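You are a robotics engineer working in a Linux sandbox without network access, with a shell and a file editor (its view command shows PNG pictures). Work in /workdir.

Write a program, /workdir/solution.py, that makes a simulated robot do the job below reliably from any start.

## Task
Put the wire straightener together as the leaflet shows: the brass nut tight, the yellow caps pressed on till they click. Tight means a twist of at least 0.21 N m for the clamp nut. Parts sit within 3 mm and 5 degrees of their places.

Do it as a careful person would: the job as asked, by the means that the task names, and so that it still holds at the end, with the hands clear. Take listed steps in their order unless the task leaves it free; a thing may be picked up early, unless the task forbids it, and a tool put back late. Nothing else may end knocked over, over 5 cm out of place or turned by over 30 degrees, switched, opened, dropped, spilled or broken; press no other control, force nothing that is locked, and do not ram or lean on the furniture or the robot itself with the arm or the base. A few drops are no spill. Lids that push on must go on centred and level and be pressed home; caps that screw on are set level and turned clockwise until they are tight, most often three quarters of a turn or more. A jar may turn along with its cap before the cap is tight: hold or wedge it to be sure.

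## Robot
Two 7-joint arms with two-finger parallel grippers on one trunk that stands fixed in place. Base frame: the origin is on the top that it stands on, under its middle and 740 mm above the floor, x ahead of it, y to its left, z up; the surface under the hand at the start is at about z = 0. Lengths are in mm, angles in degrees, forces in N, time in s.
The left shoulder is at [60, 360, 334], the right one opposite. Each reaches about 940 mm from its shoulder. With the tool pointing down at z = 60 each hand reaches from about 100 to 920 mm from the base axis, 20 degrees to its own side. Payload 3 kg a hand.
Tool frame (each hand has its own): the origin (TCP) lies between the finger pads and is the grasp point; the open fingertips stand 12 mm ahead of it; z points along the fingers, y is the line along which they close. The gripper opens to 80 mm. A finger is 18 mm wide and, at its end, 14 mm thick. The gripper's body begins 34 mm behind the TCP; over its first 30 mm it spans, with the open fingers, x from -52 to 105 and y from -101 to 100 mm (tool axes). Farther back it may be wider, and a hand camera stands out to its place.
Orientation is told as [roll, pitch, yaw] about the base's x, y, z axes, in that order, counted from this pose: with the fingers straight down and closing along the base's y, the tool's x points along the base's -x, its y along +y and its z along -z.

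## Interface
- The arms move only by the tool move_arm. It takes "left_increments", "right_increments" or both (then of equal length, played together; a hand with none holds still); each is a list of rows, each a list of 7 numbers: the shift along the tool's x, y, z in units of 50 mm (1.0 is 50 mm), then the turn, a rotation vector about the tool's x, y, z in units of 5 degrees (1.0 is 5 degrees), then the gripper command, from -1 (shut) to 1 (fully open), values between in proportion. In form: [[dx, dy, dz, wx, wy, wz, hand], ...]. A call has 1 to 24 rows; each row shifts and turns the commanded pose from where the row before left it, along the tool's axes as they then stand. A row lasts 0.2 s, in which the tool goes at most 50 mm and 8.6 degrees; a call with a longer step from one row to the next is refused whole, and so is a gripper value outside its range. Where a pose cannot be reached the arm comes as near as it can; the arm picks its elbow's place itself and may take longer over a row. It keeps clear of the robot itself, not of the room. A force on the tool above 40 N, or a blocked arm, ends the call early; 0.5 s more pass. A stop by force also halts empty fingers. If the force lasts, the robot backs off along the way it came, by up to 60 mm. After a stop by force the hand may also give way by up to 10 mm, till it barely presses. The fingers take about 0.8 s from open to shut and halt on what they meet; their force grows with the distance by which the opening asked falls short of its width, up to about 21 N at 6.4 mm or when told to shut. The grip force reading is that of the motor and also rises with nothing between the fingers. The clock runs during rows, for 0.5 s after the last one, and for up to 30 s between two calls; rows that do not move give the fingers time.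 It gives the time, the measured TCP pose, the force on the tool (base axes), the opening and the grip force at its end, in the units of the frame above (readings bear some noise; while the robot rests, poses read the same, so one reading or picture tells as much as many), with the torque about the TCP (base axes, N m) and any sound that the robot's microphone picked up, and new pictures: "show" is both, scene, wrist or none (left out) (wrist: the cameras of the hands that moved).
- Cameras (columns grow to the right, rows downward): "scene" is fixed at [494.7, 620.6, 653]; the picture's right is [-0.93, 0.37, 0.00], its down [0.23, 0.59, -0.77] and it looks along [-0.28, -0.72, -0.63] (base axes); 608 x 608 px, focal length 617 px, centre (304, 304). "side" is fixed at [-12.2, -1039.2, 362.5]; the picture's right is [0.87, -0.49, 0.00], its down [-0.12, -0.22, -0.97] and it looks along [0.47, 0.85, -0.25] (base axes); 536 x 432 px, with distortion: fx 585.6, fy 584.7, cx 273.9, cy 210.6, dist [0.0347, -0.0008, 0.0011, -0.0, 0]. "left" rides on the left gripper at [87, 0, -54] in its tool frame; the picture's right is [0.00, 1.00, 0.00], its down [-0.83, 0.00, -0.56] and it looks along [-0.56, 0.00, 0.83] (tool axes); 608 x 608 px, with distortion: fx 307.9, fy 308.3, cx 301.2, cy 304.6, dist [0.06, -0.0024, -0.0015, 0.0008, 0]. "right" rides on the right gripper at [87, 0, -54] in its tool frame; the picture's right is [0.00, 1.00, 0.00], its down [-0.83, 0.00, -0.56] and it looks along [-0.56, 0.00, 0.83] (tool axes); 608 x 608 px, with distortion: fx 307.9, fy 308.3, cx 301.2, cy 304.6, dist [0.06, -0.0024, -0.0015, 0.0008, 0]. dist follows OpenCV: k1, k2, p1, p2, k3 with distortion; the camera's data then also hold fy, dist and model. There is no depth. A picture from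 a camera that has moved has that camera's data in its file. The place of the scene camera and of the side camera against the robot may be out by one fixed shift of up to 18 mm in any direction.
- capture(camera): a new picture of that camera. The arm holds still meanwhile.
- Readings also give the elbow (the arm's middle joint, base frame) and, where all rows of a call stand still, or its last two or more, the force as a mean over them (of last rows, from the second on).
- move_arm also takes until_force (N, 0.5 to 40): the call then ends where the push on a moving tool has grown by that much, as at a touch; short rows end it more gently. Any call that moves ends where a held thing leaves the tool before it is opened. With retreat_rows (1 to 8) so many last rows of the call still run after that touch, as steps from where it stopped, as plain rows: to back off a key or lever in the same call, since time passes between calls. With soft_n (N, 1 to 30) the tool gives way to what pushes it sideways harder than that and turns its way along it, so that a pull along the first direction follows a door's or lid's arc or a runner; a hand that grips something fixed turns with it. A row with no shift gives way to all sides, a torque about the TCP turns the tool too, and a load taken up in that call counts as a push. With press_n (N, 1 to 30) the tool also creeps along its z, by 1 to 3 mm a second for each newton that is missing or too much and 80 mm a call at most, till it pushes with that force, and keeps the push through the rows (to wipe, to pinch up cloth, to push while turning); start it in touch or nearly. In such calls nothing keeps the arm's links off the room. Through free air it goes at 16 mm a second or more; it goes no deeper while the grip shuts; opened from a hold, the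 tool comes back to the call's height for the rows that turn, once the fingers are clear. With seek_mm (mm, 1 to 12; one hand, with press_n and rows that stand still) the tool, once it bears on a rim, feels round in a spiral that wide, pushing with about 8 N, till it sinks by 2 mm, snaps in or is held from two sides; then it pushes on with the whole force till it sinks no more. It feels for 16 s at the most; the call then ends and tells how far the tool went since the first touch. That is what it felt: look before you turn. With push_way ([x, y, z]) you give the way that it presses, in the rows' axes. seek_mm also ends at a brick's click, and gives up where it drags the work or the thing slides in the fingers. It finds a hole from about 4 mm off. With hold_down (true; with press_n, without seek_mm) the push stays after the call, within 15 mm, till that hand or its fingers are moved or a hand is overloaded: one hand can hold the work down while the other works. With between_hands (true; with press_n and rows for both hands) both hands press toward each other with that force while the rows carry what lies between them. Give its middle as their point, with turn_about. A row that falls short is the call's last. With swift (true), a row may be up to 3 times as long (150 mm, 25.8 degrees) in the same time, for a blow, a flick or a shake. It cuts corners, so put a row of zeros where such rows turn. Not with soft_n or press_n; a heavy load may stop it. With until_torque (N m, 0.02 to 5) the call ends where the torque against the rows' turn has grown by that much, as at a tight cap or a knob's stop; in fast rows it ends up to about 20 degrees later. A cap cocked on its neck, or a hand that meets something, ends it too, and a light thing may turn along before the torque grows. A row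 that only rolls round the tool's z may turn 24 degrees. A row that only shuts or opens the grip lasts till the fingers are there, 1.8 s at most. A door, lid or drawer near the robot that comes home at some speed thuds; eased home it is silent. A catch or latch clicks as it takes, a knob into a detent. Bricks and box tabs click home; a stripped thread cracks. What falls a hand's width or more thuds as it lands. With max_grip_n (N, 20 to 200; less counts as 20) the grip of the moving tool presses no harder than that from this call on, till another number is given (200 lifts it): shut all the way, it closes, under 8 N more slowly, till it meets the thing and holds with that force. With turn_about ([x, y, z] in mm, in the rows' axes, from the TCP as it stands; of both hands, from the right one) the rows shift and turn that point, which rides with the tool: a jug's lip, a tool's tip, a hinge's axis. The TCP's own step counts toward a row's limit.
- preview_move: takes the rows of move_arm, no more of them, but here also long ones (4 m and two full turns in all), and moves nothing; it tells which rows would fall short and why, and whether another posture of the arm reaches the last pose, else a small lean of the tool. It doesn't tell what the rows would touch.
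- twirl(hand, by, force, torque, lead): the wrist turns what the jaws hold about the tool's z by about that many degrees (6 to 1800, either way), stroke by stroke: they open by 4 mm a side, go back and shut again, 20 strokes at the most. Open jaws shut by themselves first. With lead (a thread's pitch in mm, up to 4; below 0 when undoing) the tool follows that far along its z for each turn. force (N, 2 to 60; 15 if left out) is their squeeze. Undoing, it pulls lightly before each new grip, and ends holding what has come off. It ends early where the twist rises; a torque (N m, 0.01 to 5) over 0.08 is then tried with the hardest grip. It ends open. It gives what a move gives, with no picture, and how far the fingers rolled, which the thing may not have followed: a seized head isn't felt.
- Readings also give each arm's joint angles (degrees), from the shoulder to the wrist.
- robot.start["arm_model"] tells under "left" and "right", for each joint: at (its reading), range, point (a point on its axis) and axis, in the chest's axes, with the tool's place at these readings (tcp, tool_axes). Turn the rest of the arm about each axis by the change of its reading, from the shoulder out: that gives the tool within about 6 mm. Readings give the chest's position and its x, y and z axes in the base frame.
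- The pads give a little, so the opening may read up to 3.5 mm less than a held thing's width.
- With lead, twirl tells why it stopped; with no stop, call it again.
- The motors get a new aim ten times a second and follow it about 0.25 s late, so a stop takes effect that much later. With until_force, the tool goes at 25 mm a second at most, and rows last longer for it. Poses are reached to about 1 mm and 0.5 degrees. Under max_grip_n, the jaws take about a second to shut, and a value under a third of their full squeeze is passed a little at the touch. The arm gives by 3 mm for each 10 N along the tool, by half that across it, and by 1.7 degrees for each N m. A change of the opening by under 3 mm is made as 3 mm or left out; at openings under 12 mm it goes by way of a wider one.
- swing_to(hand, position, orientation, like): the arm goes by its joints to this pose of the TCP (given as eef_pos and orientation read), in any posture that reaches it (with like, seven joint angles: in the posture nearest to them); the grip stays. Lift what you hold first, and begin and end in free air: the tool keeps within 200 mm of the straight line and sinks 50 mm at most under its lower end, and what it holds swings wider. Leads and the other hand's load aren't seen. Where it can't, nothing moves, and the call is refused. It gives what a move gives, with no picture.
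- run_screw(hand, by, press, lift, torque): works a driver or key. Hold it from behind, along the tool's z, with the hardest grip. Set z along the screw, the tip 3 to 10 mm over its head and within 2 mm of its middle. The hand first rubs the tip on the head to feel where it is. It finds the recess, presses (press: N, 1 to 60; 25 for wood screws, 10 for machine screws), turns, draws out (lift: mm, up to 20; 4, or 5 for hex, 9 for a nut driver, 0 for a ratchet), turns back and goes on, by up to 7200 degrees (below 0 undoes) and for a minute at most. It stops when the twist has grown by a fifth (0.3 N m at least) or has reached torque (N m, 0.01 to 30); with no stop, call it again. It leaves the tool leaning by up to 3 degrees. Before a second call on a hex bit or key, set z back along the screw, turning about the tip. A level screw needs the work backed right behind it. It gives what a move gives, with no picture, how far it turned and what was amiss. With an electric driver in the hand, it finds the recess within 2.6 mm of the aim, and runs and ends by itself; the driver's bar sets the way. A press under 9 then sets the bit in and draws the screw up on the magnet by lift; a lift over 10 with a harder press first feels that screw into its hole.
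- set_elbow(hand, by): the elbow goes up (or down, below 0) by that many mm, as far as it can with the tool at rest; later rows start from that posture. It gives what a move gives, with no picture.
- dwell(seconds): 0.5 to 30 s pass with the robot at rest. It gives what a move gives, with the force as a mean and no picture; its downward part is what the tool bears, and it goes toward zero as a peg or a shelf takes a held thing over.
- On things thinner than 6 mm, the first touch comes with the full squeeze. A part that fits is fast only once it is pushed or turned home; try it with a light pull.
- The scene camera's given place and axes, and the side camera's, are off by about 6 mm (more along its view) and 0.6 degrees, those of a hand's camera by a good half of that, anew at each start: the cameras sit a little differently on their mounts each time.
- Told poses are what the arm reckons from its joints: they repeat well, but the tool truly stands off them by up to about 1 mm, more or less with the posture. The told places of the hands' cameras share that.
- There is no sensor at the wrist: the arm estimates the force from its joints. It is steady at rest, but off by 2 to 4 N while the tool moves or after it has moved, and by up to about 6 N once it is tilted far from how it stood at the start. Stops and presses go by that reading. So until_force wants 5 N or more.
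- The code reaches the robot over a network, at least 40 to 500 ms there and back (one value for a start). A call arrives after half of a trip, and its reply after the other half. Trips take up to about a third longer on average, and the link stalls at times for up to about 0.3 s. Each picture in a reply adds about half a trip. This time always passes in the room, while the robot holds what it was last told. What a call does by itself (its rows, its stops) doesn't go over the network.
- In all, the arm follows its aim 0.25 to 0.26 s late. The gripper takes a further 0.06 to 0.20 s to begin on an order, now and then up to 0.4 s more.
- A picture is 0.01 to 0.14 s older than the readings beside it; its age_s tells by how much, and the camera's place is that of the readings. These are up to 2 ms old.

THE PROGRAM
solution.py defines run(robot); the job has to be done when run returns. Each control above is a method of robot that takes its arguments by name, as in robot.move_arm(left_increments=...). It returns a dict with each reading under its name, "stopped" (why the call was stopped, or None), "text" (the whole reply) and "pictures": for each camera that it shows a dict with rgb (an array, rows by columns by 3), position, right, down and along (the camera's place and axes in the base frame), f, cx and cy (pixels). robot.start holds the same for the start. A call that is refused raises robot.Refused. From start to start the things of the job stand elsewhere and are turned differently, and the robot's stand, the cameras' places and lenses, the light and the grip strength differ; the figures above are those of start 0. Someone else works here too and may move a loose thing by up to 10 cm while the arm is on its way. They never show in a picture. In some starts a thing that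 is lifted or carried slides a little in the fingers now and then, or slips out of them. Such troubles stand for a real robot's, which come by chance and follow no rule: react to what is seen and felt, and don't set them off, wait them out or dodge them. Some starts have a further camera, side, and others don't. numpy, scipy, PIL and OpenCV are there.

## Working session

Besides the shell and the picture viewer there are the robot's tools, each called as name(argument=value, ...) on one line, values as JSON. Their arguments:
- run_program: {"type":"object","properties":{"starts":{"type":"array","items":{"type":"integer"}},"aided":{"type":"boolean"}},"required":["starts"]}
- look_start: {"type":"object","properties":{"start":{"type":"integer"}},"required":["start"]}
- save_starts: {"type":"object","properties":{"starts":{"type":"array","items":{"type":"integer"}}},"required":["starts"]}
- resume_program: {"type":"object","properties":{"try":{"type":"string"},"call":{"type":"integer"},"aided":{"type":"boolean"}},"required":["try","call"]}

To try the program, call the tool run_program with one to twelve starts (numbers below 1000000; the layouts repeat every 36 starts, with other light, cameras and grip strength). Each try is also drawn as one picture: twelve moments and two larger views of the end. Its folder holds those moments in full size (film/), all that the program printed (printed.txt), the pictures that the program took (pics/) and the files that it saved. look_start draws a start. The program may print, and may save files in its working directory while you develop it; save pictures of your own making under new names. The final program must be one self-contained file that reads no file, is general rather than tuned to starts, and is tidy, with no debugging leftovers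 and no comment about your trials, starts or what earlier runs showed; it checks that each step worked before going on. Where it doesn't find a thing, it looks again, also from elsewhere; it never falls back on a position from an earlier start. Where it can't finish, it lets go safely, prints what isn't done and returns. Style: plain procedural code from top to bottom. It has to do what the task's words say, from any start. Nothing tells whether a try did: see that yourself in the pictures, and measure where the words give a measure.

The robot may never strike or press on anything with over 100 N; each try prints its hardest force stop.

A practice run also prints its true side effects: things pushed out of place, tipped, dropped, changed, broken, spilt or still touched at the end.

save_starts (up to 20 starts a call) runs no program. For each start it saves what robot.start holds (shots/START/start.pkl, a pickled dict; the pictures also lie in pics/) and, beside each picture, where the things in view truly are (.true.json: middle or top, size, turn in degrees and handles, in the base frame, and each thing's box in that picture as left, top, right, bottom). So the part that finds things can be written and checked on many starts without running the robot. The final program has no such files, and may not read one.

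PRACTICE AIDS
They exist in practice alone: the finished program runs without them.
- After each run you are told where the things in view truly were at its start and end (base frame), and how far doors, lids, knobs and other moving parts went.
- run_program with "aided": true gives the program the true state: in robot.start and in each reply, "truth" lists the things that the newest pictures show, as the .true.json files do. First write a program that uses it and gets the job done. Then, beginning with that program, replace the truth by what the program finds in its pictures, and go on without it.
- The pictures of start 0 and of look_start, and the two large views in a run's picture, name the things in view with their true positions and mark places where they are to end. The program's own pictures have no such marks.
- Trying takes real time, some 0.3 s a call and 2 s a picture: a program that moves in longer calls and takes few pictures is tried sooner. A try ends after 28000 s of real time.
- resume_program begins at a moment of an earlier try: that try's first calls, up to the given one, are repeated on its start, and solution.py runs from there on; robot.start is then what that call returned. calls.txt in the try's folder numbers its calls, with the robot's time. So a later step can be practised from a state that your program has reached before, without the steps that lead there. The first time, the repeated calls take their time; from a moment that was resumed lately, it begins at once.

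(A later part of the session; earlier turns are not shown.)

```bash
cd /workdir && cat src/30_see.py
```

```text
# ---------------------------------------------------------------- pictures

TABLE_COLOUR = np.array([130.0, 120.0, 100.0])
GREEN, RED, BLUE, YELLOW, BRASS = (-1, 1, 0), (1, -1, 0), (-1, 0, 1), (1, 0, -1), (0, 1, -1)
BRIGHT, DARK = (1, 0, 0), (-0.34, -0.33, -0.33)


def told_mount(hand):
    picture = S.reading["pictures"][hand]
    camera = np.eye(4)
    camera[:3, :3] = Rotation.from_matrix(np.array([picture[k] for k in ("right", "down", "along")]).T).as_matrix()
    camera[:3, 3] = picture["position"]
    return np.linalg.inv(tool_pose(hand)) @ camera


def camera_of(view):
    return view.tool @ S.mount[view.hand]


def depth(view, points):
    camera = camera_of(view)
    return (points - camera[:3, 3]) @ camera[:3, 2]


def project(view, points):
    camera = camera_of(view)
    seen = (points - camera[:3, 3]) @ camera[:3, :3]
    x, y = (seen[..., i] / np.maximum(seen[..., 2], 1) for i in (0, 1))
    k1, k2, p1, p2, k3 = view.dist
    r = np.minimum(x * x + y * y, 6)
    bent = np.stack([x * k + 2 * p1 * x * y + p2 * (r + 2 * x * x), y * k + p1 * (r + 2 * y * y) + 2 * p2 * x * y], -1)
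    return bent * view.focal + view.centre


def on_level(view, pixels, z):
    """Where the rays through the pixels meet the given height."""
    flat = cv2.undistortPoints((np.reshape(pixels, (-1, 1, 2)) - view.centre) / view.focal, np.eye(3), view.dist)
    camera = camera_of(view)
    rays = np.c_[flat[:, 0], np.ones(len(flat))] @ camera[:3, :3].T
    return camera[:3, 3] + rays * (z - camera[2, 3]) / np.minimum(rays[:, 2:], -1e-3)


def cover(view, mask, points, margin=0):
    """Sets the pixels that the convex body of these points takes up."""
    ahead = depth(view, points) > 15
    if ahead.any():
        hull = cv2.convexHull(project(view, points[ahead]).round().astype(np.int32))
        cv2.fillConvexPoly(mask, hull, 1)
        if margin:
            cv2.polylines(mask, [hull], True, 1, 2 * margin)
    return mask


def read_at(image, pixels, outside):
    """The image's values at the nearest pixels."""
    column, row = np.moveaxis(np.rint(pixels).astype(int), -1, 0)
    inside = (column >= 3) & (row >= 3) & (column < image.shape[1] - 3) & (row < image.shape[0] - 3)
    return np.where(inside, image[row * inside, column * inside], outside)


def robot_mask(view):
    """The pixels that the fingers, the arms and the mast take up."""
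    mask = np.zeros(view.rgb.shape[:2], np.uint8)
    half = width(view.hand) / 2
    bodies = [grid([-30, 24], np.linspace(-100, 100, 9), [-36])]
    for s in (1, -1):
        bodies += [grid([-9, 9], [s * half, s * (half + 14)], [-9, 12]),
                   np.vstack([grid([-9, 9], [s * (half + 4), s * (half + 15)], [-6]),
                              grid([-11, 11], [s * (half + 6), s * (half + 28)], [-36])])]
    for body in bodies:
        cover(view, mask, apply(view.tool, body), 4)
    cover(view, mask, np.vstack([ring(0, 0, 0, 50), ring(0, 0, 60, 50)]), 2)
    cover(view, mask, grid([-120, 72], [-27, 27], [60, 112]), 2)
    for hand in HANDS:
        x, y = S.model[hand]["point"][0][:2]
        cover(view, mask, np.vstack([ring(x, y, 0, 74), ring(x - 100, y, 0, 96), ring(x, y, 200, 62)]))
        for *centre, radius in whole_arm(hand, joints(hand)):
            if radius > 40 and depth(view, centre) > 1.7 * radius:
                cover(view, mask, centre + radius * np.vstack([np.roll(ring(0, 0, 0, 1, 8), i, 1) for i in range(3)]))
    return mask


def look(hand):
    """A picture from the hand's camera, with colours scaled so that the table always looks alike."""
    picture = S.robot.capture(camera=hand)["pictures"][hand]
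    view = SimpleNamespace(hand=hand, tool=tool_pose(hand), rgb=np.array(picture["rgb"], np.float32),
                           focal=np.array([picture["f"], picture.get("fy", picture["f"])]),
                           centre=np.array([picture["cx"], picture["cy"]]) - 0.5,
                           dist=np.array(picture.get("dist", np.zeros(5)), float))
    view.hidden, view.screens = robot_mask(view), []
    spots = project(view, grid(np.arange(100, 480, 10), np.arange(-420, 420, 10), [0]))
    column, row = np.rint(spots[read_at(view.hidden, spots, 1) == 0]).astype(int).T
    table = np.median(view.rgb[row, column] if len(row) > 100 else view.rgb[view.hidden == 0], 0)
    tint = S.tint.setdefault(hand, TABLE_COLOUR / table)
    view.rgb = cv2.GaussianBlur(view.rgb * np.float32(tint * TABLE_COLOUR[1] / (tint * table)[1]), (0, 0), 0.7)
    return view


# ---------------------------------------------------------------- fitting shapes to edges

def slab(half_x, half_y, top, chamfer):
    """A block with chamfered edges."""
    x, y = half_x - chamfer, half_y - chamfer
    return np.vstack([grid([-half_x, half_x], [-y, y], [chamfer, top - chamfer]), grid([-x, x], [-y, y], [top]),
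                      grid([-x, x], [-half_y, half_y], [chamfer, top - chamfer])])


# Convex outlines, each with the colour that is stronger inside it than outside and the least step at its edge.
SHAPES = {
    "plate": [(slab(62.5, 150, PLATE_TOP, 3), GREEN, 3)]
             + [(lathed((51.2, 5), (53, 3.5), at=at), BRIGHT, 8) for at in PLATE_STUDS]
             + [(lathed((26.3, 10), (28, 8.5), at=at), BRIGHT, 8) for at in PLATE_STUDS]
             + [(lathed((30.8, 4), at=at), BRIGHT, 8) for at in PINS[::2]]
             + [(grid([x - 19.5, x + 19.5], [y - 13.5, y + 13.5], [28]), BRIGHT, 8) for x, y in SOCKETS]
             + [(lathed((16.8, 8.3), at=at), BRIGHT, 8) for at in BOLTS],
    "slide": [(slab(29, 56, 12, 0.5), RED, 8)]
             + [(lathed((12, 4.3), at=(16, y)), (-1, 0, 0), 8) for y in (-42, 0, 42)]
             + [(lathed((35.2, 5), (37, 3.5), at=(-17, y)), (0, 1, 0), 8) for y in (-32, 32)],
    "roller": [],
    "cap": [(lathed((1.3, 10.93), (13.5, 10.93), (15, 9.4)), YELLOW, 8)],
    "nut": [(lathed((20, 15.65), (35, 15.65), (36, 14.6)), BRASS, 5), (lathed((0, 11.25), (19, 11.25)), BRASS, 5)],
    "guide": [(grid([-7.7, 7.7], [-13.7, 13.7], [0.6, 34]), DARK, 6)],
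    "leaflet": [(np.array([[x, y, z] for x, z in ((0, 2), (LEAFLET_RUN, LEAFLET_HEIGHT))
                           for y in (-LEAFLET_HALF_WIDTH, LEAFLET_HALF_WIDTH)]), BRIGHT, 8)],
}

# Round marks that show only on a face turned to the camera: the face's frame, radius, colour and least step.
MARKS = {
    "slide": [],
    "roller": [(frame(z=8, pitch=pitch) @ frame(z=z), radius, colour, least) for pitch in (0, 180)
               for z, radius, colour, least in ((6.95, 15.87, BLUE, 5), (7.2, 8.6, YELLOW, 5), (6.9, 5.1, DARK, 8))],
    "cap": [(frame(z=1.1, pitch=180), 5.15, DARK, 8)],
    "nut": [(frame(z=34.8), 4.25, DARK, 8), (frame(z=1, pitch=180), 4.25, DARK, 8)],
    "guide": [(frame(8 * s, 0, 20, pitch=90 * s), 5.6, BRIGHT, 8) for s in (1, -1)],
}


def marks_of(view, part, pose):
    """The outlines of a part's marks that face the camera."""
    shape = []
    for face, radius, colour, least in MARKS[part.kind]:
        face = own_frame(part) @ face
        eye = apply(np.linalg.inv(pose @ face), camera_of(view)[:3, 3])
        if eye[2] > 0.25 * np.linalg.norm(eye):
            shape.append((apply(face, lathed((0, radius))), colour, least))
    return shape


def shape_of(view, part, pose):
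    own = own_frame(part)
    return [(apply(own, corners), *look) for corners, *look in SHAPES[part.kind]] + marks_of(view, part, pose)


def outline(view, pose, corners):
    """Points a few pixels apart round the outline of a convex body, and the outward directions there."""
    pixels = project(view, apply(pose, corners))
    a = cv2.convexHull(pixels.astype(np.float32), returnPoints=False)[:, 0]
    b = np.roll(a, -1)
    along = pixels[b] - pixels[a]
    length = np.linalg.norm(along, axis=1)
    ends = np.r_[0, np.cumsum(length)]
    spacing = max(2.5, ends[-1] / 400)
    at = np.arange(spacing / 2, ends[-1], spacing)
    k = np.searchsorted(ends, at) - 1
    t = (at - ends[k]) / length[k]
    clear = (length[k] < 12) | (np.minimum(t, 1 - t) * length[k] > 2.5)
    k, t = k[clear], t[clear, None]
    return corners[a[k]] * (1 - t) + corners[b[k]] * t, np.c_[along[k, 1], -along[k, 0]] / length[k, None]


def screened(view, points):
    """Which of the points lie in or behind the blocks that are taken as screens in this picture."""
    toward = camera_of(view)[:3, 3] - points
    rays = points + np.arange(2, 90, 3)[:, None, None] * toward / np.linalg.norm(toward, axis=1, keepdims=True)
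    behind = np.zeros(len(points), bool)
    for solid in view.screens:
        behind |= ((beside(rays, solid) <= 0) & (rays[..., 2] < solid[6])).any(0)
    return behind


def find_edges(view, shape, pose, reach):
    """The outlines' points in sight, their outward directions, and the edge found for each (NaN if none)."""
    offsets = np.arange(-reach - 1, reach + 1.01, 0.5)
    result = [(np.zeros((0, 3)), np.zeros((0, 2)), np.zeros((0, 2)))]
    shape = [entry for entry in shape if depth(view, apply(pose, entry[0])).min() > 15]
    filled = {colour: np.zeros_like(view.hidden) for _, colour, _ in shape}
    for corners, colour, _ in shape:
        cover(view, filled[colour], apply(pose, corners))
    for corners, colour, least in shape:
        points, normals = outline(view, pose, corners)
        pixels = project(view, apply(pose, points))
        sight = (read_at(view.hidden, pixels, 1) == 0) & (read_at(filled[colour], pixels + 2 * normals, 0) == 0)
        sight &= ~screened(view, apply(pose, points))
        points, normals, pixels = points[sight], normals[sight], pixels[sight]
        lines = pixels[:, None] + offsets[:, None] * normals[:, None]
        lines = np.stack([lines + k * normals[:, None, ::-1] * [1, -1] for k in (-1, 0, 1)])
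        profile = sum(weight * map_coordinates(view.rgb[..., c], [lines[..., 1], lines[..., 0]], order=1).mean(0)
                      for c, weight in enumerate(colour) if weight)
        drop = profile[:, :-2] - profile[:, 2:]
        peak = np.argmax(drop[:, 1:-1], 1) + 1
        before, best, after = (drop[np.arange(len(peak)), peak + i] for i in (-1, 0, 1))
        offset = offsets[peak + 1] + 0.25 * (before - after) / np.minimum(before - 2 * best + after, -1e-6)
        edges = pixels + normals * offset[:, None]
        real = (best > least) & (best >= before) & (best >= after) & (read_at(view.hidden, edges, 1) == 0)
        result.append((points, normals, np.where(real[:, None], edges, np.nan)))
    return [np.concatenate(column) for column in zip(*result)]


def fit(view, shape, pose, doubt, reaches, axes=np.eye(4)):
    """Moves a shape onto the picture's edges; also tells what share of its outline is then matched.

    doubt tells how far the pose may be off along and about each of the axes, which are given in its own frame.
    """
    def moved(step):
        return pose @ axes @ nudge(step * doubt) @ np.linalg.inv(axes)

    def misses(step):
        return ((project(view, apply(moved(step), points[real])) - edges[real]) * normals[real]).sum(1)

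    step = np.zeros(6)
    for reach in reaches:
        points, normals, edges = find_edges(view, shape, moved(step), reach)
        real = ~np.isnan(edges[:, 0])
        if real.sum() < 8:
            return pose, 0.0
        miss = misses(step)
        slope = np.array([misses(step + 1e-3 * unit) - miss for unit in np.eye(6)]).T / 1e-3
        change = np.zeros(6)
        for _ in range(6):
            weight = 1 / (1 + ((miss + slope @ change) / (reach / 5)) ** 2)
            change = -np.linalg.solve((slope.T * weight) @ slope + np.eye(6), slope.T @ (weight * miss) + step)
        step += change
    return moved(step), (np.abs(misses(step)) < 1).sum() / len(real)
```

```bash
cd /workdir && cat src/40_find.py src/50_survey.py
```

```text
# ---------------------------------------------------------------- finding things

SAME_COLOUR = (["slide"], ["cap", "nut"], ["roller"], ["guide"])


def coloured(view, kind):
    """The pixels that have the colour of that kind of thing."""
    r, g, b = np.moveaxis(view.rgb, -1, 0)
    if kind == "plate":
        return (g > 1.1 * r) & (g > 1.06 * b)
    if kind == "slide":
        return (g < 0.55 * r) & (r > 45)
    if kind == "roller":
        return (b > 1.2 * g) & (b > 1.2 * r) & (b > 40)
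    if kind == "guide":
        return (np.maximum(r, b) < 52) | ((r < 92) & (b > 0.9 * r) & (b < 1.15 * r) & (g < 1.1 * r))
    return (b < 0.58 * g) & (g > 0.55 * r) & (r > 50)


def patches(mask, least):
    """The convex hulls of a mask's patches, as pixels."""
    contours = cv2.findContours(mask.astype(np.uint8), cv2.RETR_EXTERNAL, cv2.CHAIN_APPROX_SIMPLE)[0]
    return [cv2.convexHull(c)[:, 0] for c in contours if cv2.contourArea(c) >= least]


def overlap(view, hull, corners):
    """The common part of a patch and a convex body's outline, as a share of both together."""
    a, b = hull.astype(np.float32), cv2.convexHull(project(view, corners).astype(np.float32))
    common = cv2.intersectConvexConvex(a, b)[0]
    return common / (cv2.contourArea(a) + cv2.contourArea(b) - common)


def rectangle(view, hull, z):
    """The middle, the heading of the short side and the sides of a patch that lies at height z."""
    (x, y), (a, b), yaw = cv2.minAreaRect(on_level(view, hull, z)[:, :2].astype(np.float32))
    return x, y, yaw + 90 * (a > b), min(a, b), max(a, b)


def find_leaflet(views):
    """Tries the leaflet's outline all over the table for the place where it is bright inside and dark outside."""
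    def border(inset):
        slant = np.hypot(LEAFLET_RUN, LEAFLET_HEIGHT)
        across, up = LEAFLET_HALF_WIDTH - inset, slant - inset
        face = np.vstack([grid([inset, up], np.linspace(-180, 180, 7)), grid(np.linspace(30, 270, 6), [-across, across])])
        return np.c_[face[:, 0] * LEAFLET_RUN / slant, face[:, 1], face[:, 0] * LEAFLET_HEIGHT / slant]

    places = grid(np.arange(340, 700, 9), np.arange(-400, 400, 9), [0])
    brightness = [np.where(view.hidden, np.nan, view.rgb[..., 0]) for view in views]
    best, leaflet = 300, None
    for yaw in range(-27, 28, 3):
        score = 0
        for view, image in zip(views, brightness):
            inner, outer = (read_at(image, project(view, places[:, None] + apply(frame(yaw=yaw), border(inset))), np.nan)
                            for inset in (10, -10))
            score += np.nansum(np.clip(np.minimum(inner - outer, inner - TABLE_COLOUR[0]), -30, 30), 1)
        if score.max() > best:
            best, leaflet = score.max(), frame(*places[score.argmax()], yaw)
    if leaflet is None:
        return None
    fits = [fit(view, SHAPES["leaflet"], leaflet, [6, 6, 0, 0, 0, 2], [8, 5, 4]) for view in views]
    return max(fits, key=lambda f: f[1])[0]


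def leaflet_mask(view):
    corners = np.vstack([grid([-3, LEAFLET_DEPTH], [-1, 1], [0]), grid([LEAFLET_RUN], [-1, 1], [LEAFLET_HEIGHT])])
    corners[:, 1] *= LEAFLET_HALF_WIDTH
    corners = apply(S.leaflet, corners)
    edges = np.vstack([np.linspace(a, b, 12) for a in corners for b in corners])
    return cover(view, np.zeros_like(view.hidden), edges, 2)


def find_plate(views):
    best, plate = 0.3, None
    for view in views:
        for hull in patches(coloured(view, "plate") & ~(view.hidden | leaflet_mask(view)).astype(bool), 1500):
            x, y, yaw, short, long = rectangle(view, hull, PLATE_TOP)
            if abs(short - 130) < 20 and abs(long - 303) < 20:
                for turn in (0, 180):
                    pose, share = fit(view, SHAPES["plate"], frame(x, y, 0, yaw + turn), [5, 5, 3, 0, 0, 2], [6, 4, 2])
                    if share > best:
                        best, plate = share, pose
    return plate


def body(part):
    """The corners of what shows as one patch of the part's colour."""
    own = lathed((14.95, 15.87)) if part.kind == "roller" else SOLID[part.kind]
    return apply(own_frame(part), own)


def over_plate(point):
    local = apply(np.linalg.inv(S.plate), point)
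    return abs(local[0]) < 62.5 and abs(local[1]) < 150


def guesses(view, hull, kind, lie):
    """Parts that lie on the table in this way and would show much like the patch, the likeliest first."""
    part = new_part(kind, np.eye(4), lie)
    corners = body(part)
    middle = (corners.min(0) + corners.max(0)) / 2
    moments = cv2.moments(hull)
    centre = np.array([moments["m10"], moments["m01"]]) / moments["m00"]
    if any(over_plate(on_level(view, centre, middle[2] + z)[0]) for z in (0, PLATE_TOP)):
        return []
    x, y, _ = on_level(view, centre, middle[2])[0]
    if kind == "slide":
        yaws = rectangle(view, hull, middle[2])[2] + np.array([0, 180])
    else:
        yaws = np.arange(0, 360 / len(turns_of(part)), 20)
    poses = [frame(x, y, 0, yaw) @ frame(*-middle[:2]) for yaw in yaws]
    rated = sorted(((overlap(view, hull, apply(pose, corners)), pose) for pose in poses), key=lambda r: -r[0])
    return [new_part(kind, pose, lie) for share, pose in rated[:6] if share > 0.42]


def rate(view, hull, part):
    """Fits a guess to the picture and scores it; tells how much speaks for it, with its marks and what is known."""
    turn = 10 * (len(turns_of(part)) <= 2)
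    part.pose, share = fit(view, shape_of(view, part, part.pose), part.pose, [3, 3, 0, 0, 0, turn], [5, 3, 2])
    part.score = share * overlap(view, hull, apply(part.pose, body(part)))
    points, normals, edges = find_edges(view, marks_of(view, part, part.pose), part.pose, 2)
    misses = ((project(view, apply(part.pose, points)) - edges) * normals).sum(1)
    marked = (np.abs(misses) < 1.5).sum() / max(len(misses), 8)
    known = any(apart(part.pose, p.pose) < 18 and alike(part, p) for p in S.loose)
    far = np.linalg.norm(camera_of(view)[:3, 3] - part.pose[:3, 3]) > 380
    if part.score < (0.45 if part.lie == UPRIGHT else 0.4) or (part.lie == UPTURNED and marked < 0.4 and not known):
        return 0.0
    belief = (0.35 if far else 0.12) if known else 0 if part.lie == UPRIGHT else -0.4 if far else -0.1
    return part.score + 0.45 * marked + belief


def identify(view, hull, kinds):
    """The part that explains a patch best, if any does."""
    best, found = 0.3, None
    lies = [(kind, lie) for kind in kinds for lie in [UPRIGHT] + FALLEN[kind]]
    for kind, lie in sorted(lies, key=lambda entry: on_its_side(entry[1])):
        parts = [new_part(kind, p.pose, lie) for p in S.loose
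                 if (p.kind, p.lie) == (kind, lie) and overlap(view, hull, apply(p.pose, body(p))) > 0.42]
        if not (on_its_side(lie) and found and found.score > 0.85):
            parts += guesses(view, hull, kind, lie)
        for part in parts:
            merit = rate(view, hull, part)
            if merit > best:
                best, found = merit, part
    return found


def out_of_sight(view, parts):
    """The pixels that the robot, the leaflet, the plate's sockets and these parts take up."""
    taken = view.hidden | leaflet_mask(view)
    taken[[0, -1]] = taken[:, [0, -1]] = 1
    for part in parts:
        cover(view, taken, apply(part.pose, body(part)), 4)
    for x, y in SOCKETS:
        cover(view, taken, apply(S.plate, grid([x - 19, x + 19], [y - 13, y + 13], [PLATE_TOP, 28])), 1)
    return taken


def sightings(view, taken):
    """The loose parts that a picture shows whole."""
    rim = cv2.dilate(taken, np.ones((3, 3), np.uint8))
    eye = camera_of(view)[:3, 3]
    found = []
    for kinds in SAME_COLOUR:
        for hull in patches(coloured(view, kinds[0]) & (taken == 0), 25):
            x, y, _ = on_level(view, hull.mean(0), 10)[0]
            steep = np.hypot(x - eye[0], y - eye[1]) < 2.8 * eye[2]
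            if steep and -50 < x < 720 and abs(y) < 850 and not rim[hull[:, 1], hull[:, 0]].any():
                part = identify(view, hull, kinds)
                if part and all(apart(part.pose, other.pose) > 20 for other in found + S.refuted):
                    found.append(part)
    return found


def missing(kind):
    """How many parts of the kind are neither fitted nor in a hand nor known to lie about."""
    return COUNT[kind] - sum(part.kind == kind for part in S.loose + S.fitted + S.held)


def forget(part):
    S.loose = [p for p in S.loose if p is not part]


def take_stock(view):
    """Brings the list of loose parts up to date with a picture."""
    taken = out_of_sight(view, S.fitted)
    seen = sightings(view, taken)
    for part in list(S.loose):
        twin = next((s for s in seen if apart(s.pose, part.pose) < 18), None)
        if twin:
            seen = [s for s in seen if s is not twin]
            if twin.score > (0.45 if twin.kind == part.kind else part.score):
                vars(part).update(vars(twin))
            continue
        place = cover(view, np.zeros_like(taken), apply(part.pose, body(part))) > 0
        in_sight = place.any() and not taken[place].any() and shape_of(view, part, part.pose)
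        if in_sight and coloured(view, part.kind)[place].mean() < 0.1:
            forget(part)
    for part in seen:
        S.loose.append(part)
        if missing(part.kind) < 0:
            forget(min((p for p in S.loose if p.kind == part.kind), key=lambda p: p.score))


def unexplained(view, kind):
    """Rates pixels: 1 in a patch of the kind's colour that is no known part, 0 where one could hide, else -1."""
    kinds = next(kinds for kinds in SAME_COLOUR if kind in kinds)
    taken = out_of_sight(view, [part for part in S.loose + S.fitted if part.kind in kinds])
    rating = taken.copy()
    for part in S.loose + S.fitted:
        cover(view, rating, apply(part.pose, solid_of(part)))
    for hull in patches(coloured(view, kind) & (taken == 0), 25):
        area = cv2.contourArea(on_level(view, hull, 25)[:, :2].astype(np.float32))
        if (2000 < area < 14000) if kind == "slide" else (200 < area < 2500):
            cv2.fillConvexPoly(rating, hull, 2)
    return rating.astype(int) - 1


def carve(views, kind, corner, far_corner, step, least):
    """The biggest lump of points in a box that so many pictures show in an unexplained patch, if there is one."""
    axes = [np.arange(a, b, step) for a, b in zip(corner, far_corner)]
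    points = grid(*axes)
    votes = sum(read_at(unexplained(view, kind), project(view, points), 0) for view in views)
    lumps = label(np.reshape(votes >= max(least, 0.7 * np.max(votes)), [len(axis) for axis in axes]))[0].ravel()
    return points[lumps == np.bincount(lumps[lumps > 0]).argmax()] if lumps.any() else None


# ---------------------------------------------------------------- surveying

# Poses of the left tool as x, y, z, yaw and pitch; the right one's are mirrored.
OVERVIEWS = [(340, 200, 520, -15, 10), (330, 60, 480, 0, 5), (330, 380, 480, -10, 5)]
SWEEP = [(430, 130, 350, 0, 34), (430, 450, 350, 0, 34)]
WIDER_SWEEP = [(500, 380, 350, 0, 10), (330, 40, 330, 0, 40), (520, 80, 400, 0, 25), (380, 560, 330, 40, 25),
               (400, 250, 250, -90, 25), (400, 250, 250, 90, 25)]


def look_from(hand, x, y, z, yaw, pitch):
    side = SIDE[hand]
    return look(hand) if go_to(hand, frame(x, side * y, z, side * yaw, pitch) @ DOWN) else None


def calibration(views):
    """The camera's true seat on the hand, and the plate's pose, that agree best with all these pictures."""
    hand = views[0].hand
    marks = grid([-50, 50], [-120, 0, 120], [PLATE_TOP, 45])
    seen = []
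    for view in views:
        pose, share = fit(view, SHAPES["plate"], S.plate, [6, 6, 6, 1, 1, 1], [14, 9, 5, 3, 2])
        if share > 0.4:
            seen.append((view, project(view, apply(pose, marks))))
    mount = S.mount[hand]

    def misses(step):
        S.mount[hand] = mount @ nudge(step[:6])
        points = apply(S.plate @ nudge(step[6:]), marks)
        height = S.plate[2, 3] + step[8]
        return np.r_[np.ravel([project(view, points) - pixels for view, pixels in seen]) / 2,
                     step[:6] / [3, 3, 3, 0.4, 0.4, 0.4], step[6:] / [9, 9, 9, 0.2, 0.2, 2], height]

    step = least_squares(misses, np.zeros(12)).x
    print('   mount', hand, step[:6].round(1), 'rms', round(2 * misses(step)[:-13].std(), 2)) #D
    S.mount[hand], S.plate = mount @ nudge(step[:6]), S.plate @ nudge(step[6:])
    return len(seen) >= 3


def calibrate(hand):
    """Looks at the plate with the hand turned and tilted in several ways."""
    views = []
    side = SIDE[hand]
    for yaw, tilt in ((-80, 25), (-80, 0), (0, 0), (0, -25), (80, 0), (80, 25)):
        for height, aside in ((160, 0), (220, 0), (220, -70), (300, -70)):
            middle = frame(*S.plate[:3, 3]) @ frame(0, side * aside, PLATE_TOP, roll=side * tilt)
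            if go_to(hand, middle @ frame(z=height, yaw=side * yaw) @ DOWN):
                views.append(look(hand))
                break
    return len(views) >= 3 and calibration(views)


def sweep(hand, poses, done=lambda: False):
    """Takes stock from these poses in turn till that is done; returns the pictures."""
    views = []
    for pose in poses:
        view = not done() and look_from(hand, *pose)
        if view:
            take_stock(view)
            views.append(view)
    return views


def survey():
    """Finds the leaflet, the plate and the parts; returns what is amiss, if anything."""
    for hand in HANDS:
        move(hand, raised(tool_pose(hand), max(0, 400 - tool_pose(hand)[2, 3])), 40)
    views = []
    for pose in OVERVIEWS:
        views += filter(None, [look_from(hand, *pose) for hand in HANDS])
        S.leaflet = find_leaflet(views)
        S.plate = None if S.leaflet is None else find_plate(views)
        if S.plate is not None:
            break
    else:
        return "the leaflet and the plate were not both found"
    for hand in HANDS[::-1]:
        if not calibrate(hand):
            return "the plate could not be measured"
        for view in views:
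            if view.hand == hand:
                take_stock(view)
        sweep(hand, SWEEP)
    S.leaflet = next(pose for pose in (find_leaflet(views), S.leaflet) if pose is not None)
    for hand in HANDS:
        sweep(hand, WIDER_SWEEP, lambda: not any(map(missing, COUNT)))
    return None
```

```bash
cd /workdir && cat src/60_plan.py src/70_handle.py
```

```text
# ---------------------------------------------------------------- planning

CARRY_HEIGHT = 78.0
RELAY_COST = 150.0
LEANS = (0, 14, 22, 29, 35)


def tip_depth(lean):
    """How far the fingertips reach below the TCP."""
    return 12 * np.cos(np.radians(lean)) + 9 * np.sin(np.radians(abs(lean)))


def new_grip(pose, across, turns, cost=0.0):
    """The tool's pose as seen from a part's, the width between the fingers, and the turns that it may be given."""
    return SimpleNamespace(pose=pose, width=float(across), turns=turns, cost=cost)


def grips_of(part, lean=0, rough=False):
    """Ways to hold a part. Rough ones do for moving it out of a tight place, but not for fitting it."""
    length, across, top = np.ptp(solid_of(part), axis=0)
    floor = 2.0
    if is_stray(part):
        rim = 8 if part.kind == "roller" else 0
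        sides = [(0, 0, top / 2 + above, yaw, np.ptp(part.lump @ frame(yaw=yaw)[:3, 1]) + rim)
                 for yaw in range(0, 180, 15) for above in (3, 8, 12)]
    elif part.kind == "slide":
        sides, floor = [(-17, 0, 28, yaw, 74) for yaw in (0, 180)], 14.5
        if rough:
            sides += [(-17, y, 28, yaw, 10) for y in (-32, 32) for yaw in range(0, 360, 30)]
    elif on_its_side(part.lie):
        sides = [(0, 0, top / 2 + 4, yaw, length if yaw % 180 else across) for yaw in (0, 90, 180, 270)]
    elif part.kind == "guide":
        sides = [(0, 0, 30, 90, 16), (0, 0, 30, 0, 28)]
        if rough:
            sides += [(0, 0, 30, yaw, 27) for yaw in (65, 115)]
    else:
        z = {"nut": 31 if part.lie == UPRIGHT else 16, "roller": 14, "cap": 16.5}[part.kind]
        sides = [(x, 0, z, 0, across) for x in ((0, -4, 4) if rough else (0,))]
    lowest = floor + tip_depth(lean) - 6 * np.cos(np.radians(lean))
    return [new_grip(frame(x, y, max(z - 6, lowest), yaw, -lean) @ frame(z=6) @ DOWN, size, turns_of(part),
                     (4 * z + 2 * size) * is_stray(part)) for x, y, z, yaw, size in sides if size < 75]


def turnovers(part):
    """Pairs of grips: to take a fallen part leaning one way, and to put it down leaning the other."""
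    held = apply(own_frame(part), np.array([0, 0, {"nut": 28, "roller": 8, "cap": 7.5, "guide": 18}[part.kind]]))
    solid = solid_of(part) - held
    pairs = []
    for yaw, before, after in ((180, 32, -48), (0, 48, -32)):
        height = -apply(frame(pitch=after - before), solid)[:, 2].min()
        back = max(0, *((2 + tip_depth(lean) - z) / np.cos(np.radians(lean))
                        for z, lean in ((held[2], before), (height, after))))
        tool, across = frame(z=back, yaw=yaw) @ DOWN, np.ptp(solid[:, 1])
        pairs.append((new_grip(frame(*held, pitch=before) @ tool, across, turns_of(part)),
                      new_grip(frame(z=height, pitch=after) @ tool, across, (0,))))
    return pairs


def hand_room(tools, opening, blocks):
    balls = place_balls(tools, hand_balls(opening)).reshape(-1, 4)
    return min(gap_to_blocks(balls, blocks), gap_to_leaflet(balls) - 6, gap_to_trunk(balls) - S.wariness)


def follow(hand, q, tools):
    """The postures in which the tool passes these poses, as far as it gets."""
    path = []
    for tool in tools:
        q, there = inverse(hand, q, tool, rounds=8)
        if not there[0]:
            break
        path.append(q[0])


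def best_way(hand, pose, grip, gaps, but=None):
    """The easiest straight way down to a grip on a part at this pose, with the jaws wider by one of the gaps."""
    x, y = pose[:2, 3] - S.model[hand]["point"][0][:2]
    if np.hypot(x, y) > 830:
        return None
    blocks = obstacles(but)
    heights = np.linspace(0, max(30, CARRY_HEIGHT - pose[2, 3]), 7) / -grip.pose[2, 2]
    options = []
    for turn in grip.turns:
        tool = pose @ frame(yaw=turn) @ grip.pose
        line = np.array([tool @ frame(z=-h) for h in heights])
        for gap in gaps:
            room = hand_room(line, grip.width + gap, blocks)
            if room > 1.2:
                wrist = wrap(yaw_of(tool) - np.degrees(np.arctan2(y, x)))
                cost = 3 * (gaps[0] - gap) + 60 / min(room, 12) + abs(wrist) / 20 + S.random.random() * S.whim
                cost += grip.cost
                options.append(SimpleNamespace(cost=cost, turn=turn, line=line, opening=grip.width + gap))
                break
    ways = []
    for way in sorted(options, key=lambda option: option.cost):
        for q in postures(hand, way.line[0])[:3]:
            path = follow(hand, q, way.line)
            if len(path) >= 6 and not shunned(hand, path[-1]):
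                balls = hand_balls(way.opening)
                things, robot = arm_gaps(hand, path, balls[balls[:, 3] > 7.5], blocks, PARKED)
                if things > 1 and robot > -1:
                    way.q, way.cost = path[-1], way.cost + awkwardness(hand, path).max() + max(0, 50 - robot) / 3
                    ways.append(way)
                    break
        if len(ways) == 3:
            break
    return min(ways, key=lambda w: w.cost, default=None)


def way_to_take(hand, part, grip):
    gaps = [gap for gap in (24, 14, 8) if grip.width + gap <= 80] or [80 - grip.width]
    return best_way(hand, part.pose, grip, gaps, part)


def way_to_put(hand, pose, grip, but=None):
    return best_way(hand, pose, grip, (6,), but)


def plans_for(parts, endings):
    """Ways to take one of the parts with a hand and a grip with which it can be fitted."""
    plans = []
    for hand, grip, put in endings:
        for part in parts:
            take = part.lie == UPRIGHT and way_to_take(hand, part, grip)
            if take:
                cost = take.cost + put.cost + 10 * (np.abs(joints(hand) - PARKED).max() < 8)
                plans.append(SimpleNamespace(cost=cost, hand=hand, part=part, grip=grip, take=take, put=put, seat=True))
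    return plans


def free_spots(part):
    """Places on the table with much room round them, the most central first."""
    blocks = obstacles(part)
    reach = 65 if part.kind == "slide" else 22
    spots = []
    for x, y in grid(np.arange(140, 520, 20), np.arange(-420, 421, 20)):
        ball = np.array([[x, y, 0, reach]])
        room = min(gap_to_blocks(ball, blocks), gap_to_leaflet(ball) - 30, gap_to_trunk(ball) - 60)
        if room > 8:
            spots.append((np.hypot(x - 330, y) / 12 - min(room, 30), x, y))
    return [(x, y) for _, x, y in sorted(spots)]


def can_go_on(part, endings):
    """Whether a part could be fitted from where it stands, or turned over from where it lies."""
    if part.lie == UPRIGHT:
        return not endings or any(plan.cost < RELAY_COST for plan in plans_for([part], endings))
    ways = (way_to_take(hand, part, grip) for grip, _ in turnovers(part) for hand in HANDS)
    return any(way and way.cost < 90 for way in ways)


def way_to_spot(hand, part, grip, lie=UPRIGHT, endings=()):
    """An easy way to put a part down on a free place from which the work can go on, once it lies there as told."""
    grip = new_grip(grip.pose, grip.width, (0,))
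    for x, y in free_spots(part)[:80:4]:
        ways = [(way_to_put(hand, frame(x, y, 0, yaw), grip, part), yaw) for yaw in range(0, 360, 30)]
        for way, yaw in sorted((w for w in ways if w[0] and w[0].cost < 90), key=lambda w: w[0].cost):
            there = new_part(part.kind, frame(x, y, 0, yaw), lie)
            if can_go_on(there, endings):
                return way
            if len(turns_of(there)) > 2:
                break
    return None


def relay_for(parts, endings=()):
    """A way to move one of the parts to a free place; a fallen one is turned toward upright if there is room."""
    stages = [[(part, first, last, UPRIGHT if on_its_side(part.lie) else FALLEN[part.kind][0])
               for part in parts if part.lie != UPRIGHT for first, last in turnovers(part)]]
    stages += [[(part, grip, grip, part.lie) for part in parts for grip in grips_of(part, lean, True)] for lean in LEANS]
    for stage in stages:
        takes = [(way_to_take(hand, *entry[:2]), hand, *entry) for entry in stage for hand in HANDS]
        for take, hand, part, first, last, lie in sorted((t for t in takes if t[0]), key=lambda t: t[0].cost)[:6]:
            put = way_to_spot(hand, part, last, lie, endings)
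            if put:
                return SimpleNamespace(cost=take.cost + put.cost + RELAY_COST, hand=hand, part=part, grip=first,
                                       take=take, put=put, seat=False)
    return None


def clear_round(parts):
    """A way to move a neighbour of these parts to a free place."""
    return relay_for([p for p in S.loose if any(0 < apart(p.pose, part.pose) < 130 for part in parts)])


def make_plan(kind, seat):
    """Which part to take with which hand, and where to bring it: to its seat or first to a free place."""
    strays = list(filter(is_stray, S.loose))
    if strays:
        return relay_for(strays) or clear_round(strays)
    parts = [part for part in S.loose if part.kind == kind]
    seated = new_part(kind, S.plate @ seat)
    endings = [(hand, grip, way_to_put(hand, seated.pose, grip)) for hand in HANDS for grip in grips_of(seated)]
    endings = [ending for ending in endings if ending[2]]
    plans = plans_for(parts, endings)
    if endings and min((plan.cost for plan in plans), default=np.inf) > RELAY_COST + 40:
        plans += filter(None, [relay_for(parts, endings)])
    return min(plans, key=lambda plan: plan.cost, default=None) or clear_round(parts if endings else [seated])


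# ---------------------------------------------------------------- taking and putting down

def relocate(view, part):
    """Measures a loose part anew; tells whether it still lies about where and how it did."""
    before = new_part(part.kind, part.pose, part.lie)
    take_stock(view)
    view.screens = obstacles(part)
    shape = shape_of(view, before, before.pose)
    if alike(before, part) and len(find_edges(view, shape, before.pose, 1)[0]) >= 15:
        turn = 3 * (len(turns_of(part)) <= 2)
        part.pose, share = fit(view, shape, before.pose, [3, 3, 0.4, 0, 0, turn], [12, 7, 4, 2])
        print('    relocate', part.kind, part.lie, round(share, 2), step_between(before.pose, part.pose).round(1)[[0, 1, 2, 5]]) #D
        if share < (0.45 if part.lie == UPRIGHT else 0.35):
            S.refuted.append(before)
            forget(part)
    return alike(before, part) and any(p is part for p in S.loose)


def load_of(part):
    """A held part as balls in the tool frame."""
    solid = solid_of(part)
    spans = [np.linspace(a + 6, b - 6, 2 + int((b - a) / 20)) for a, b in zip(solid.min(0), solid.max(0))]
    balls = grid(*spans, [7])
    return np.c_[apply(np.linalg.inv(part.grip), balls[:, :3]), balls[:, 3]]


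def holding(part):
    return abs(width(part.hand) - part.width) < 4


def reach_for(plan):
    """Brings the open fingers round the plan's part by eye; tells whether they got there."""
    hand, part, way = plan.hand, plan.part, plan.take
    for back in (28, 0):
        if not is_stray(part) and not relocate(look(hand), part):
            print('    not as thought', part.kind, part.lie) #D
            return False
        line = np.array([part.pose @ frame(yaw=way.turn) @ plan.grip.pose @ frame(z=-h) for h in (back, 0, 14, 28)])
        if hand_room(line, way.opening, obstacles(part)) < -1:
            print('    no room') #D
            return False
        stopped = move(hand, line[0], 15, until_force=12)
        if stopped or np.linalg.norm(step_between(tool_pose(hand), line[0])[:3]) > 3.5:
            print('    fell short', step_between(tool_pose(hand), line[0]).round(1)) #D
            S.shunned.append((hand, way.q))
            S.wariness += 0 if stopped else 3
            return False
    return True


def take(plan):
    """Picks the plan's part up; tells whether it is in the hand."""
    hand, part, way = plan.hand, plan.part, plan.take
    park(OTHER[hand])
    set_jaws(hand, way.opening)
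    if not travel(hand, way.q):
        return False
    hover = tool_pose(hand)
    if reach_for(plan):
        set_jaws(hand, 0)
        print('    grip', width(hand), S.reading[hand + '_grip_force']) #D
        part.hand, part.grip, part.width = hand, frame(yaw=way.turn) @ plan.grip.pose, width(hand)
        forget(part)
        if (8 if is_stray(part) else plan.grip.width - 5) < part.width < plan.grip.width + 2 + 6 * is_stray(part):
            S.held = [part]
        else:
            set_jaws(hand, way.opening)
    move(hand, hover)
    return bool(S.held) and holding(part)


def in_hand(view, part):
    """Measures how a held part sits in the fingers: sunk between them or, failing that, also shifted or tipped."""
    loose = [2, 0.7, 1, 0.1, 1.5, 1.0 * (part.kind == "slide")]
    sliding = loose if part.kind == "slide" else [0, 0.7, 1.5, 0, 0, 0]
    trials = [(sunk, 0, sliding, 0) for sunk in (0, 3, 6, 9)]
    trials += [(sunk, tipped, loose, 0.2) for tipped in (0, 7, -7, 16, -16, 26, -26) for sunk in (0, 4)]
    best, pose = 0.35, view.tool @ np.linalg.inv(part.grip)
    for sunk, tipped, doubt, handicap in trials:
        start = view.tool @ frame(z=sunk, pitch=tipped) @ np.linalg.inv(part.grip)
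        fitted, share = fit(view, shape_of(view, part, start), start, doubt, [8, 5, 3, 2], part.grip)
        if share - handicap > best + 0.05:
            best, pose = share - handicap, fitted
        if best > 0.7:
            break
    print('    in hand', round(best, 2), step_between(np.eye(4), np.linalg.inv(view.tool) @ pose @ part.grip).round(1), width(view.hand)) #D
    part.grip = np.linalg.inv(pose) @ view.tool


def let_go(part):
    """Opens the jaws a little and backs the hand out of reach of everything."""
    hand = part.hand
    set_jaws(hand, min(80, part.width + 7))
    S.held = []
    tool = tool_pose(hand)
    move(hand, tool @ frame(z=min(-30, (tool[2, 3] - CARRY_HEIGHT - 12) / -tool[2, 2])))


def put_down(part, way):
    """Sets a held part down on the table; tells whether it got there."""
    hand = part.hand
    if not travel(hand, way.q):
        return False
    if not is_stray(part):
        in_hand(look(hand), part)
    goal = way.line[0]
    low = apply(goal @ np.linalg.inv(part.grip), solid_of(part))[:, 2].min()
    if not move(hand, raised(goal, 8 - low), 15, until_force=12):
        move(hand, raised(goal, -12 - low), 2.5, until_force=6)
    if not holding(part):
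        return False
    print('    put', (tool_pose(hand)[2, 3] - goal[2, 3]).round(1), low.round(1)) #D
    let_go(part)
    return True


def set_aside(part):
    """Gets rid of a held part on a free place; tells whether that worked."""
    for _ in range(3):
        way = holding(part) and way_to_spot(part.hand, part, new_grip(part.grip, part.width, (0,)))
        if way and put_down(part, way):
            return True
    return False


# ---------------------------------------------------------------- fitting parts

# How far above its seat a part first meets the plate's fittings, and how far above it comes to rest.
ENTRY = {"slide": 25.0, "nut": 12.0, "roller": 25.0, "cap": 9.0, "guide": 12.0}
REST = {"slide": 0.0, "nut": 8.0, "roller": 0.0, "cap": 1.8, "guide": 0.0}
PITCH = 1.25


def plate_in(view):
    """The plate's pose as this picture shows it, with the parts that are on it."""
    into_plate = np.linalg.inv(S.plate)
    shape = SHAPES["plate"] + [(apply(into_plate @ part.pose, corners), colour, least)
                               for part in S.fitted for corners, colour, least in shape_of(view, part, part.pose)]
    pose, share = fit(view, shape, S.plate, [1.5, 1.5, 1, 0.15, 0.15, 0.3], [6, 3, 2])
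    print('    plate', round(share, 2), step_between(S.plate, pose).round(1)) #D
    return pose


def height_over(hand, goal):
    return tool_pose(hand)[2, 3] - goal[2, 3]


def lower_onto(part, seat):
    """Lines the held part up with its seat by eye and lowers it; tells whether it went on."""
    hand, kind = part.hand, part.kind
    for first in (True, False):
        view = look(hand)
        if first:
            in_hand(view, part)
        cover(view, view.hidden, apply(view.tool @ np.linalg.inv(part.grip), solid_of(part)), 4)
        goal = plate_in(view) @ seat @ part.grip
        if move(hand, raised(goal, ENTRY[kind] + 5), 12, until_force=15) or not holding(part):
            return False
    move(hand, raised(goal, REST[kind] + 2), 4, until_force=12)
    press(hand, 8, 6)
    print('    rest', step_between(goal, tool_pose(hand)).round(1)[:3], S.reading[hand + '_wrist_force']) #D
    if holding(part) and height_over(hand, goal) > REST[kind] + 2:
        press(hand, 10, seek_mm=4)
        print('    seek', step_between(goal, tool_pose(hand)).round(1)[:3], S.reading[hand + '_wrist_force']) #D
    return holding(part) and height_over(hand, goal) < REST[kind] + 2


def height_seen(hand, kind, seat, guess):
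    """How far above its seat a picture shows a part, if it clearly does, and the seat's pose in that picture."""
    view = look(hand)
    seat = plate_in(view) @ seat
    view.screens = obstacles()
    shape = shape_of(view, new_part(kind, seat), seat)
    pose, share = fit(view, shape, raised(seat, guess), [0.3, 0.3, 4, 0, 0, 0], [10, 6, 4, 2])
    print('    seen', kind, round(share, 2), step_between(seat, pose).round(1)[:3]) #D
    return (step_between(seat, pose)[2] if share > 0.4 else None), seat


def push_home(hand, kind, seat, force):
    """Presses on a part's top with the fingertips; tells how far above its seat it then stands."""
    top = frame(-17, 0, 12) if kind == "slide" else frame(z=HEIGHT[kind])
    touch = frame(*(seat @ top)[:3, 3], yaw_of(tool_pose(hand))) @ frame(z=12) @ DOWN
    move(hand, raised(touch, 25))
    set_jaws(hand, 16 if kind == "roller" else 0)
    move(hand, raised(touch, -6), 4, until_force=8)
    if height_over(hand, touch) > -4:
        press(hand, min(force, 30))
        if force > 30:
            play(hand, [[0, 0, 0.02, 0, 0, 0]] * 6)
    height = height_over(hand, touch)
    print('    pushed', kind, force, round(height, 1), S.reading[hand + '_wrist_force']) #D
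    move(hand, raised(touch, 25))
    set_jaws(hand, 45)
    return height


def tighten(part, seat):
    """Runs the nut down its thread; tells whether the twist rose as asked with the nut on the slide."""
    hand, height, torque = part.hand, REST["nut"], 0.35
    for _ in range(8):
        stopped = note_reply(S.robot.twirl(hand=hand, by=1800, force=15, torque=torque, lead=PITCH)) or ""
        S.opening[hand] = width(hand)
        print('    twirl', S.reading['fingers rolled'], S.reading['strokes']) #D
        if height < 0.6:
            torque = max(0.27, torque - 0.04)
        height = max(0, height - PITCH * abs(S.reading["fingers rolled"]) / 360)
        seen, place = height_seen(hand, "nut", seat, height)
        height = height if seen is None else seen
        if "torque asked" in stopped and height < 1.5:
            return True
        move(hand, frame(*raised(place, height + 31)[:3, 3], yaw_of(tool_pose(hand))) @ DOWN, 3)
        if "torque asked" in stopped:
            note_reply(S.robot.twirl(hand=hand, by=-360, force=15, lead=-PITCH))
    return False


def bring_to_seat(part, seat, way):
    """Sets a held part on its seat; tells whether it got there."""
    hand = part.hand
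    if not travel(hand, way.q):
        return False
    hover = tool_pose(hand)
    turn = wrap(yaw_of(hover @ np.linalg.inv(part.grip)) - yaw_of(S.plate @ seat))
    turned = seat @ frame(yaw=min(turns_of(part), key=lambda t: abs(wrap(t - turn))))
    S.clicked = False
    for _ in range(3):
        if lower_onto(part, turned):
            return True
        move(hand, hover, 10)
        if not holding(part):
            break
    return False


def make_fast(part, seat):
    """Screws or presses a part home as its kind needs and lets go of it; tells whether it then sits right."""
    hand, kind = part.hand, part.kind
    tight = kind != "nut" or tighten(part, seat)
    if kind == "cap":
        press(hand, 30)
        print('    pressed', S.reading[hand + '_wrist_force']) #D
    let_go(part)
    forces, play_seen = ((40, 40, 40, 15), 0.9) if kind == "cap" else ((15,), 1.2)
    for force in forces:
        height, place = height_seen(hand, kind, seat, 0)
        if height is not None and abs(height) < play_seen and (S.clicked or kind != "cap"):
            break
        height = push_home(hand, kind, place, force)
        if height < -4:
            break
    return tight and abs(height) < 2 and (S.clicked or kind != "cap")
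```

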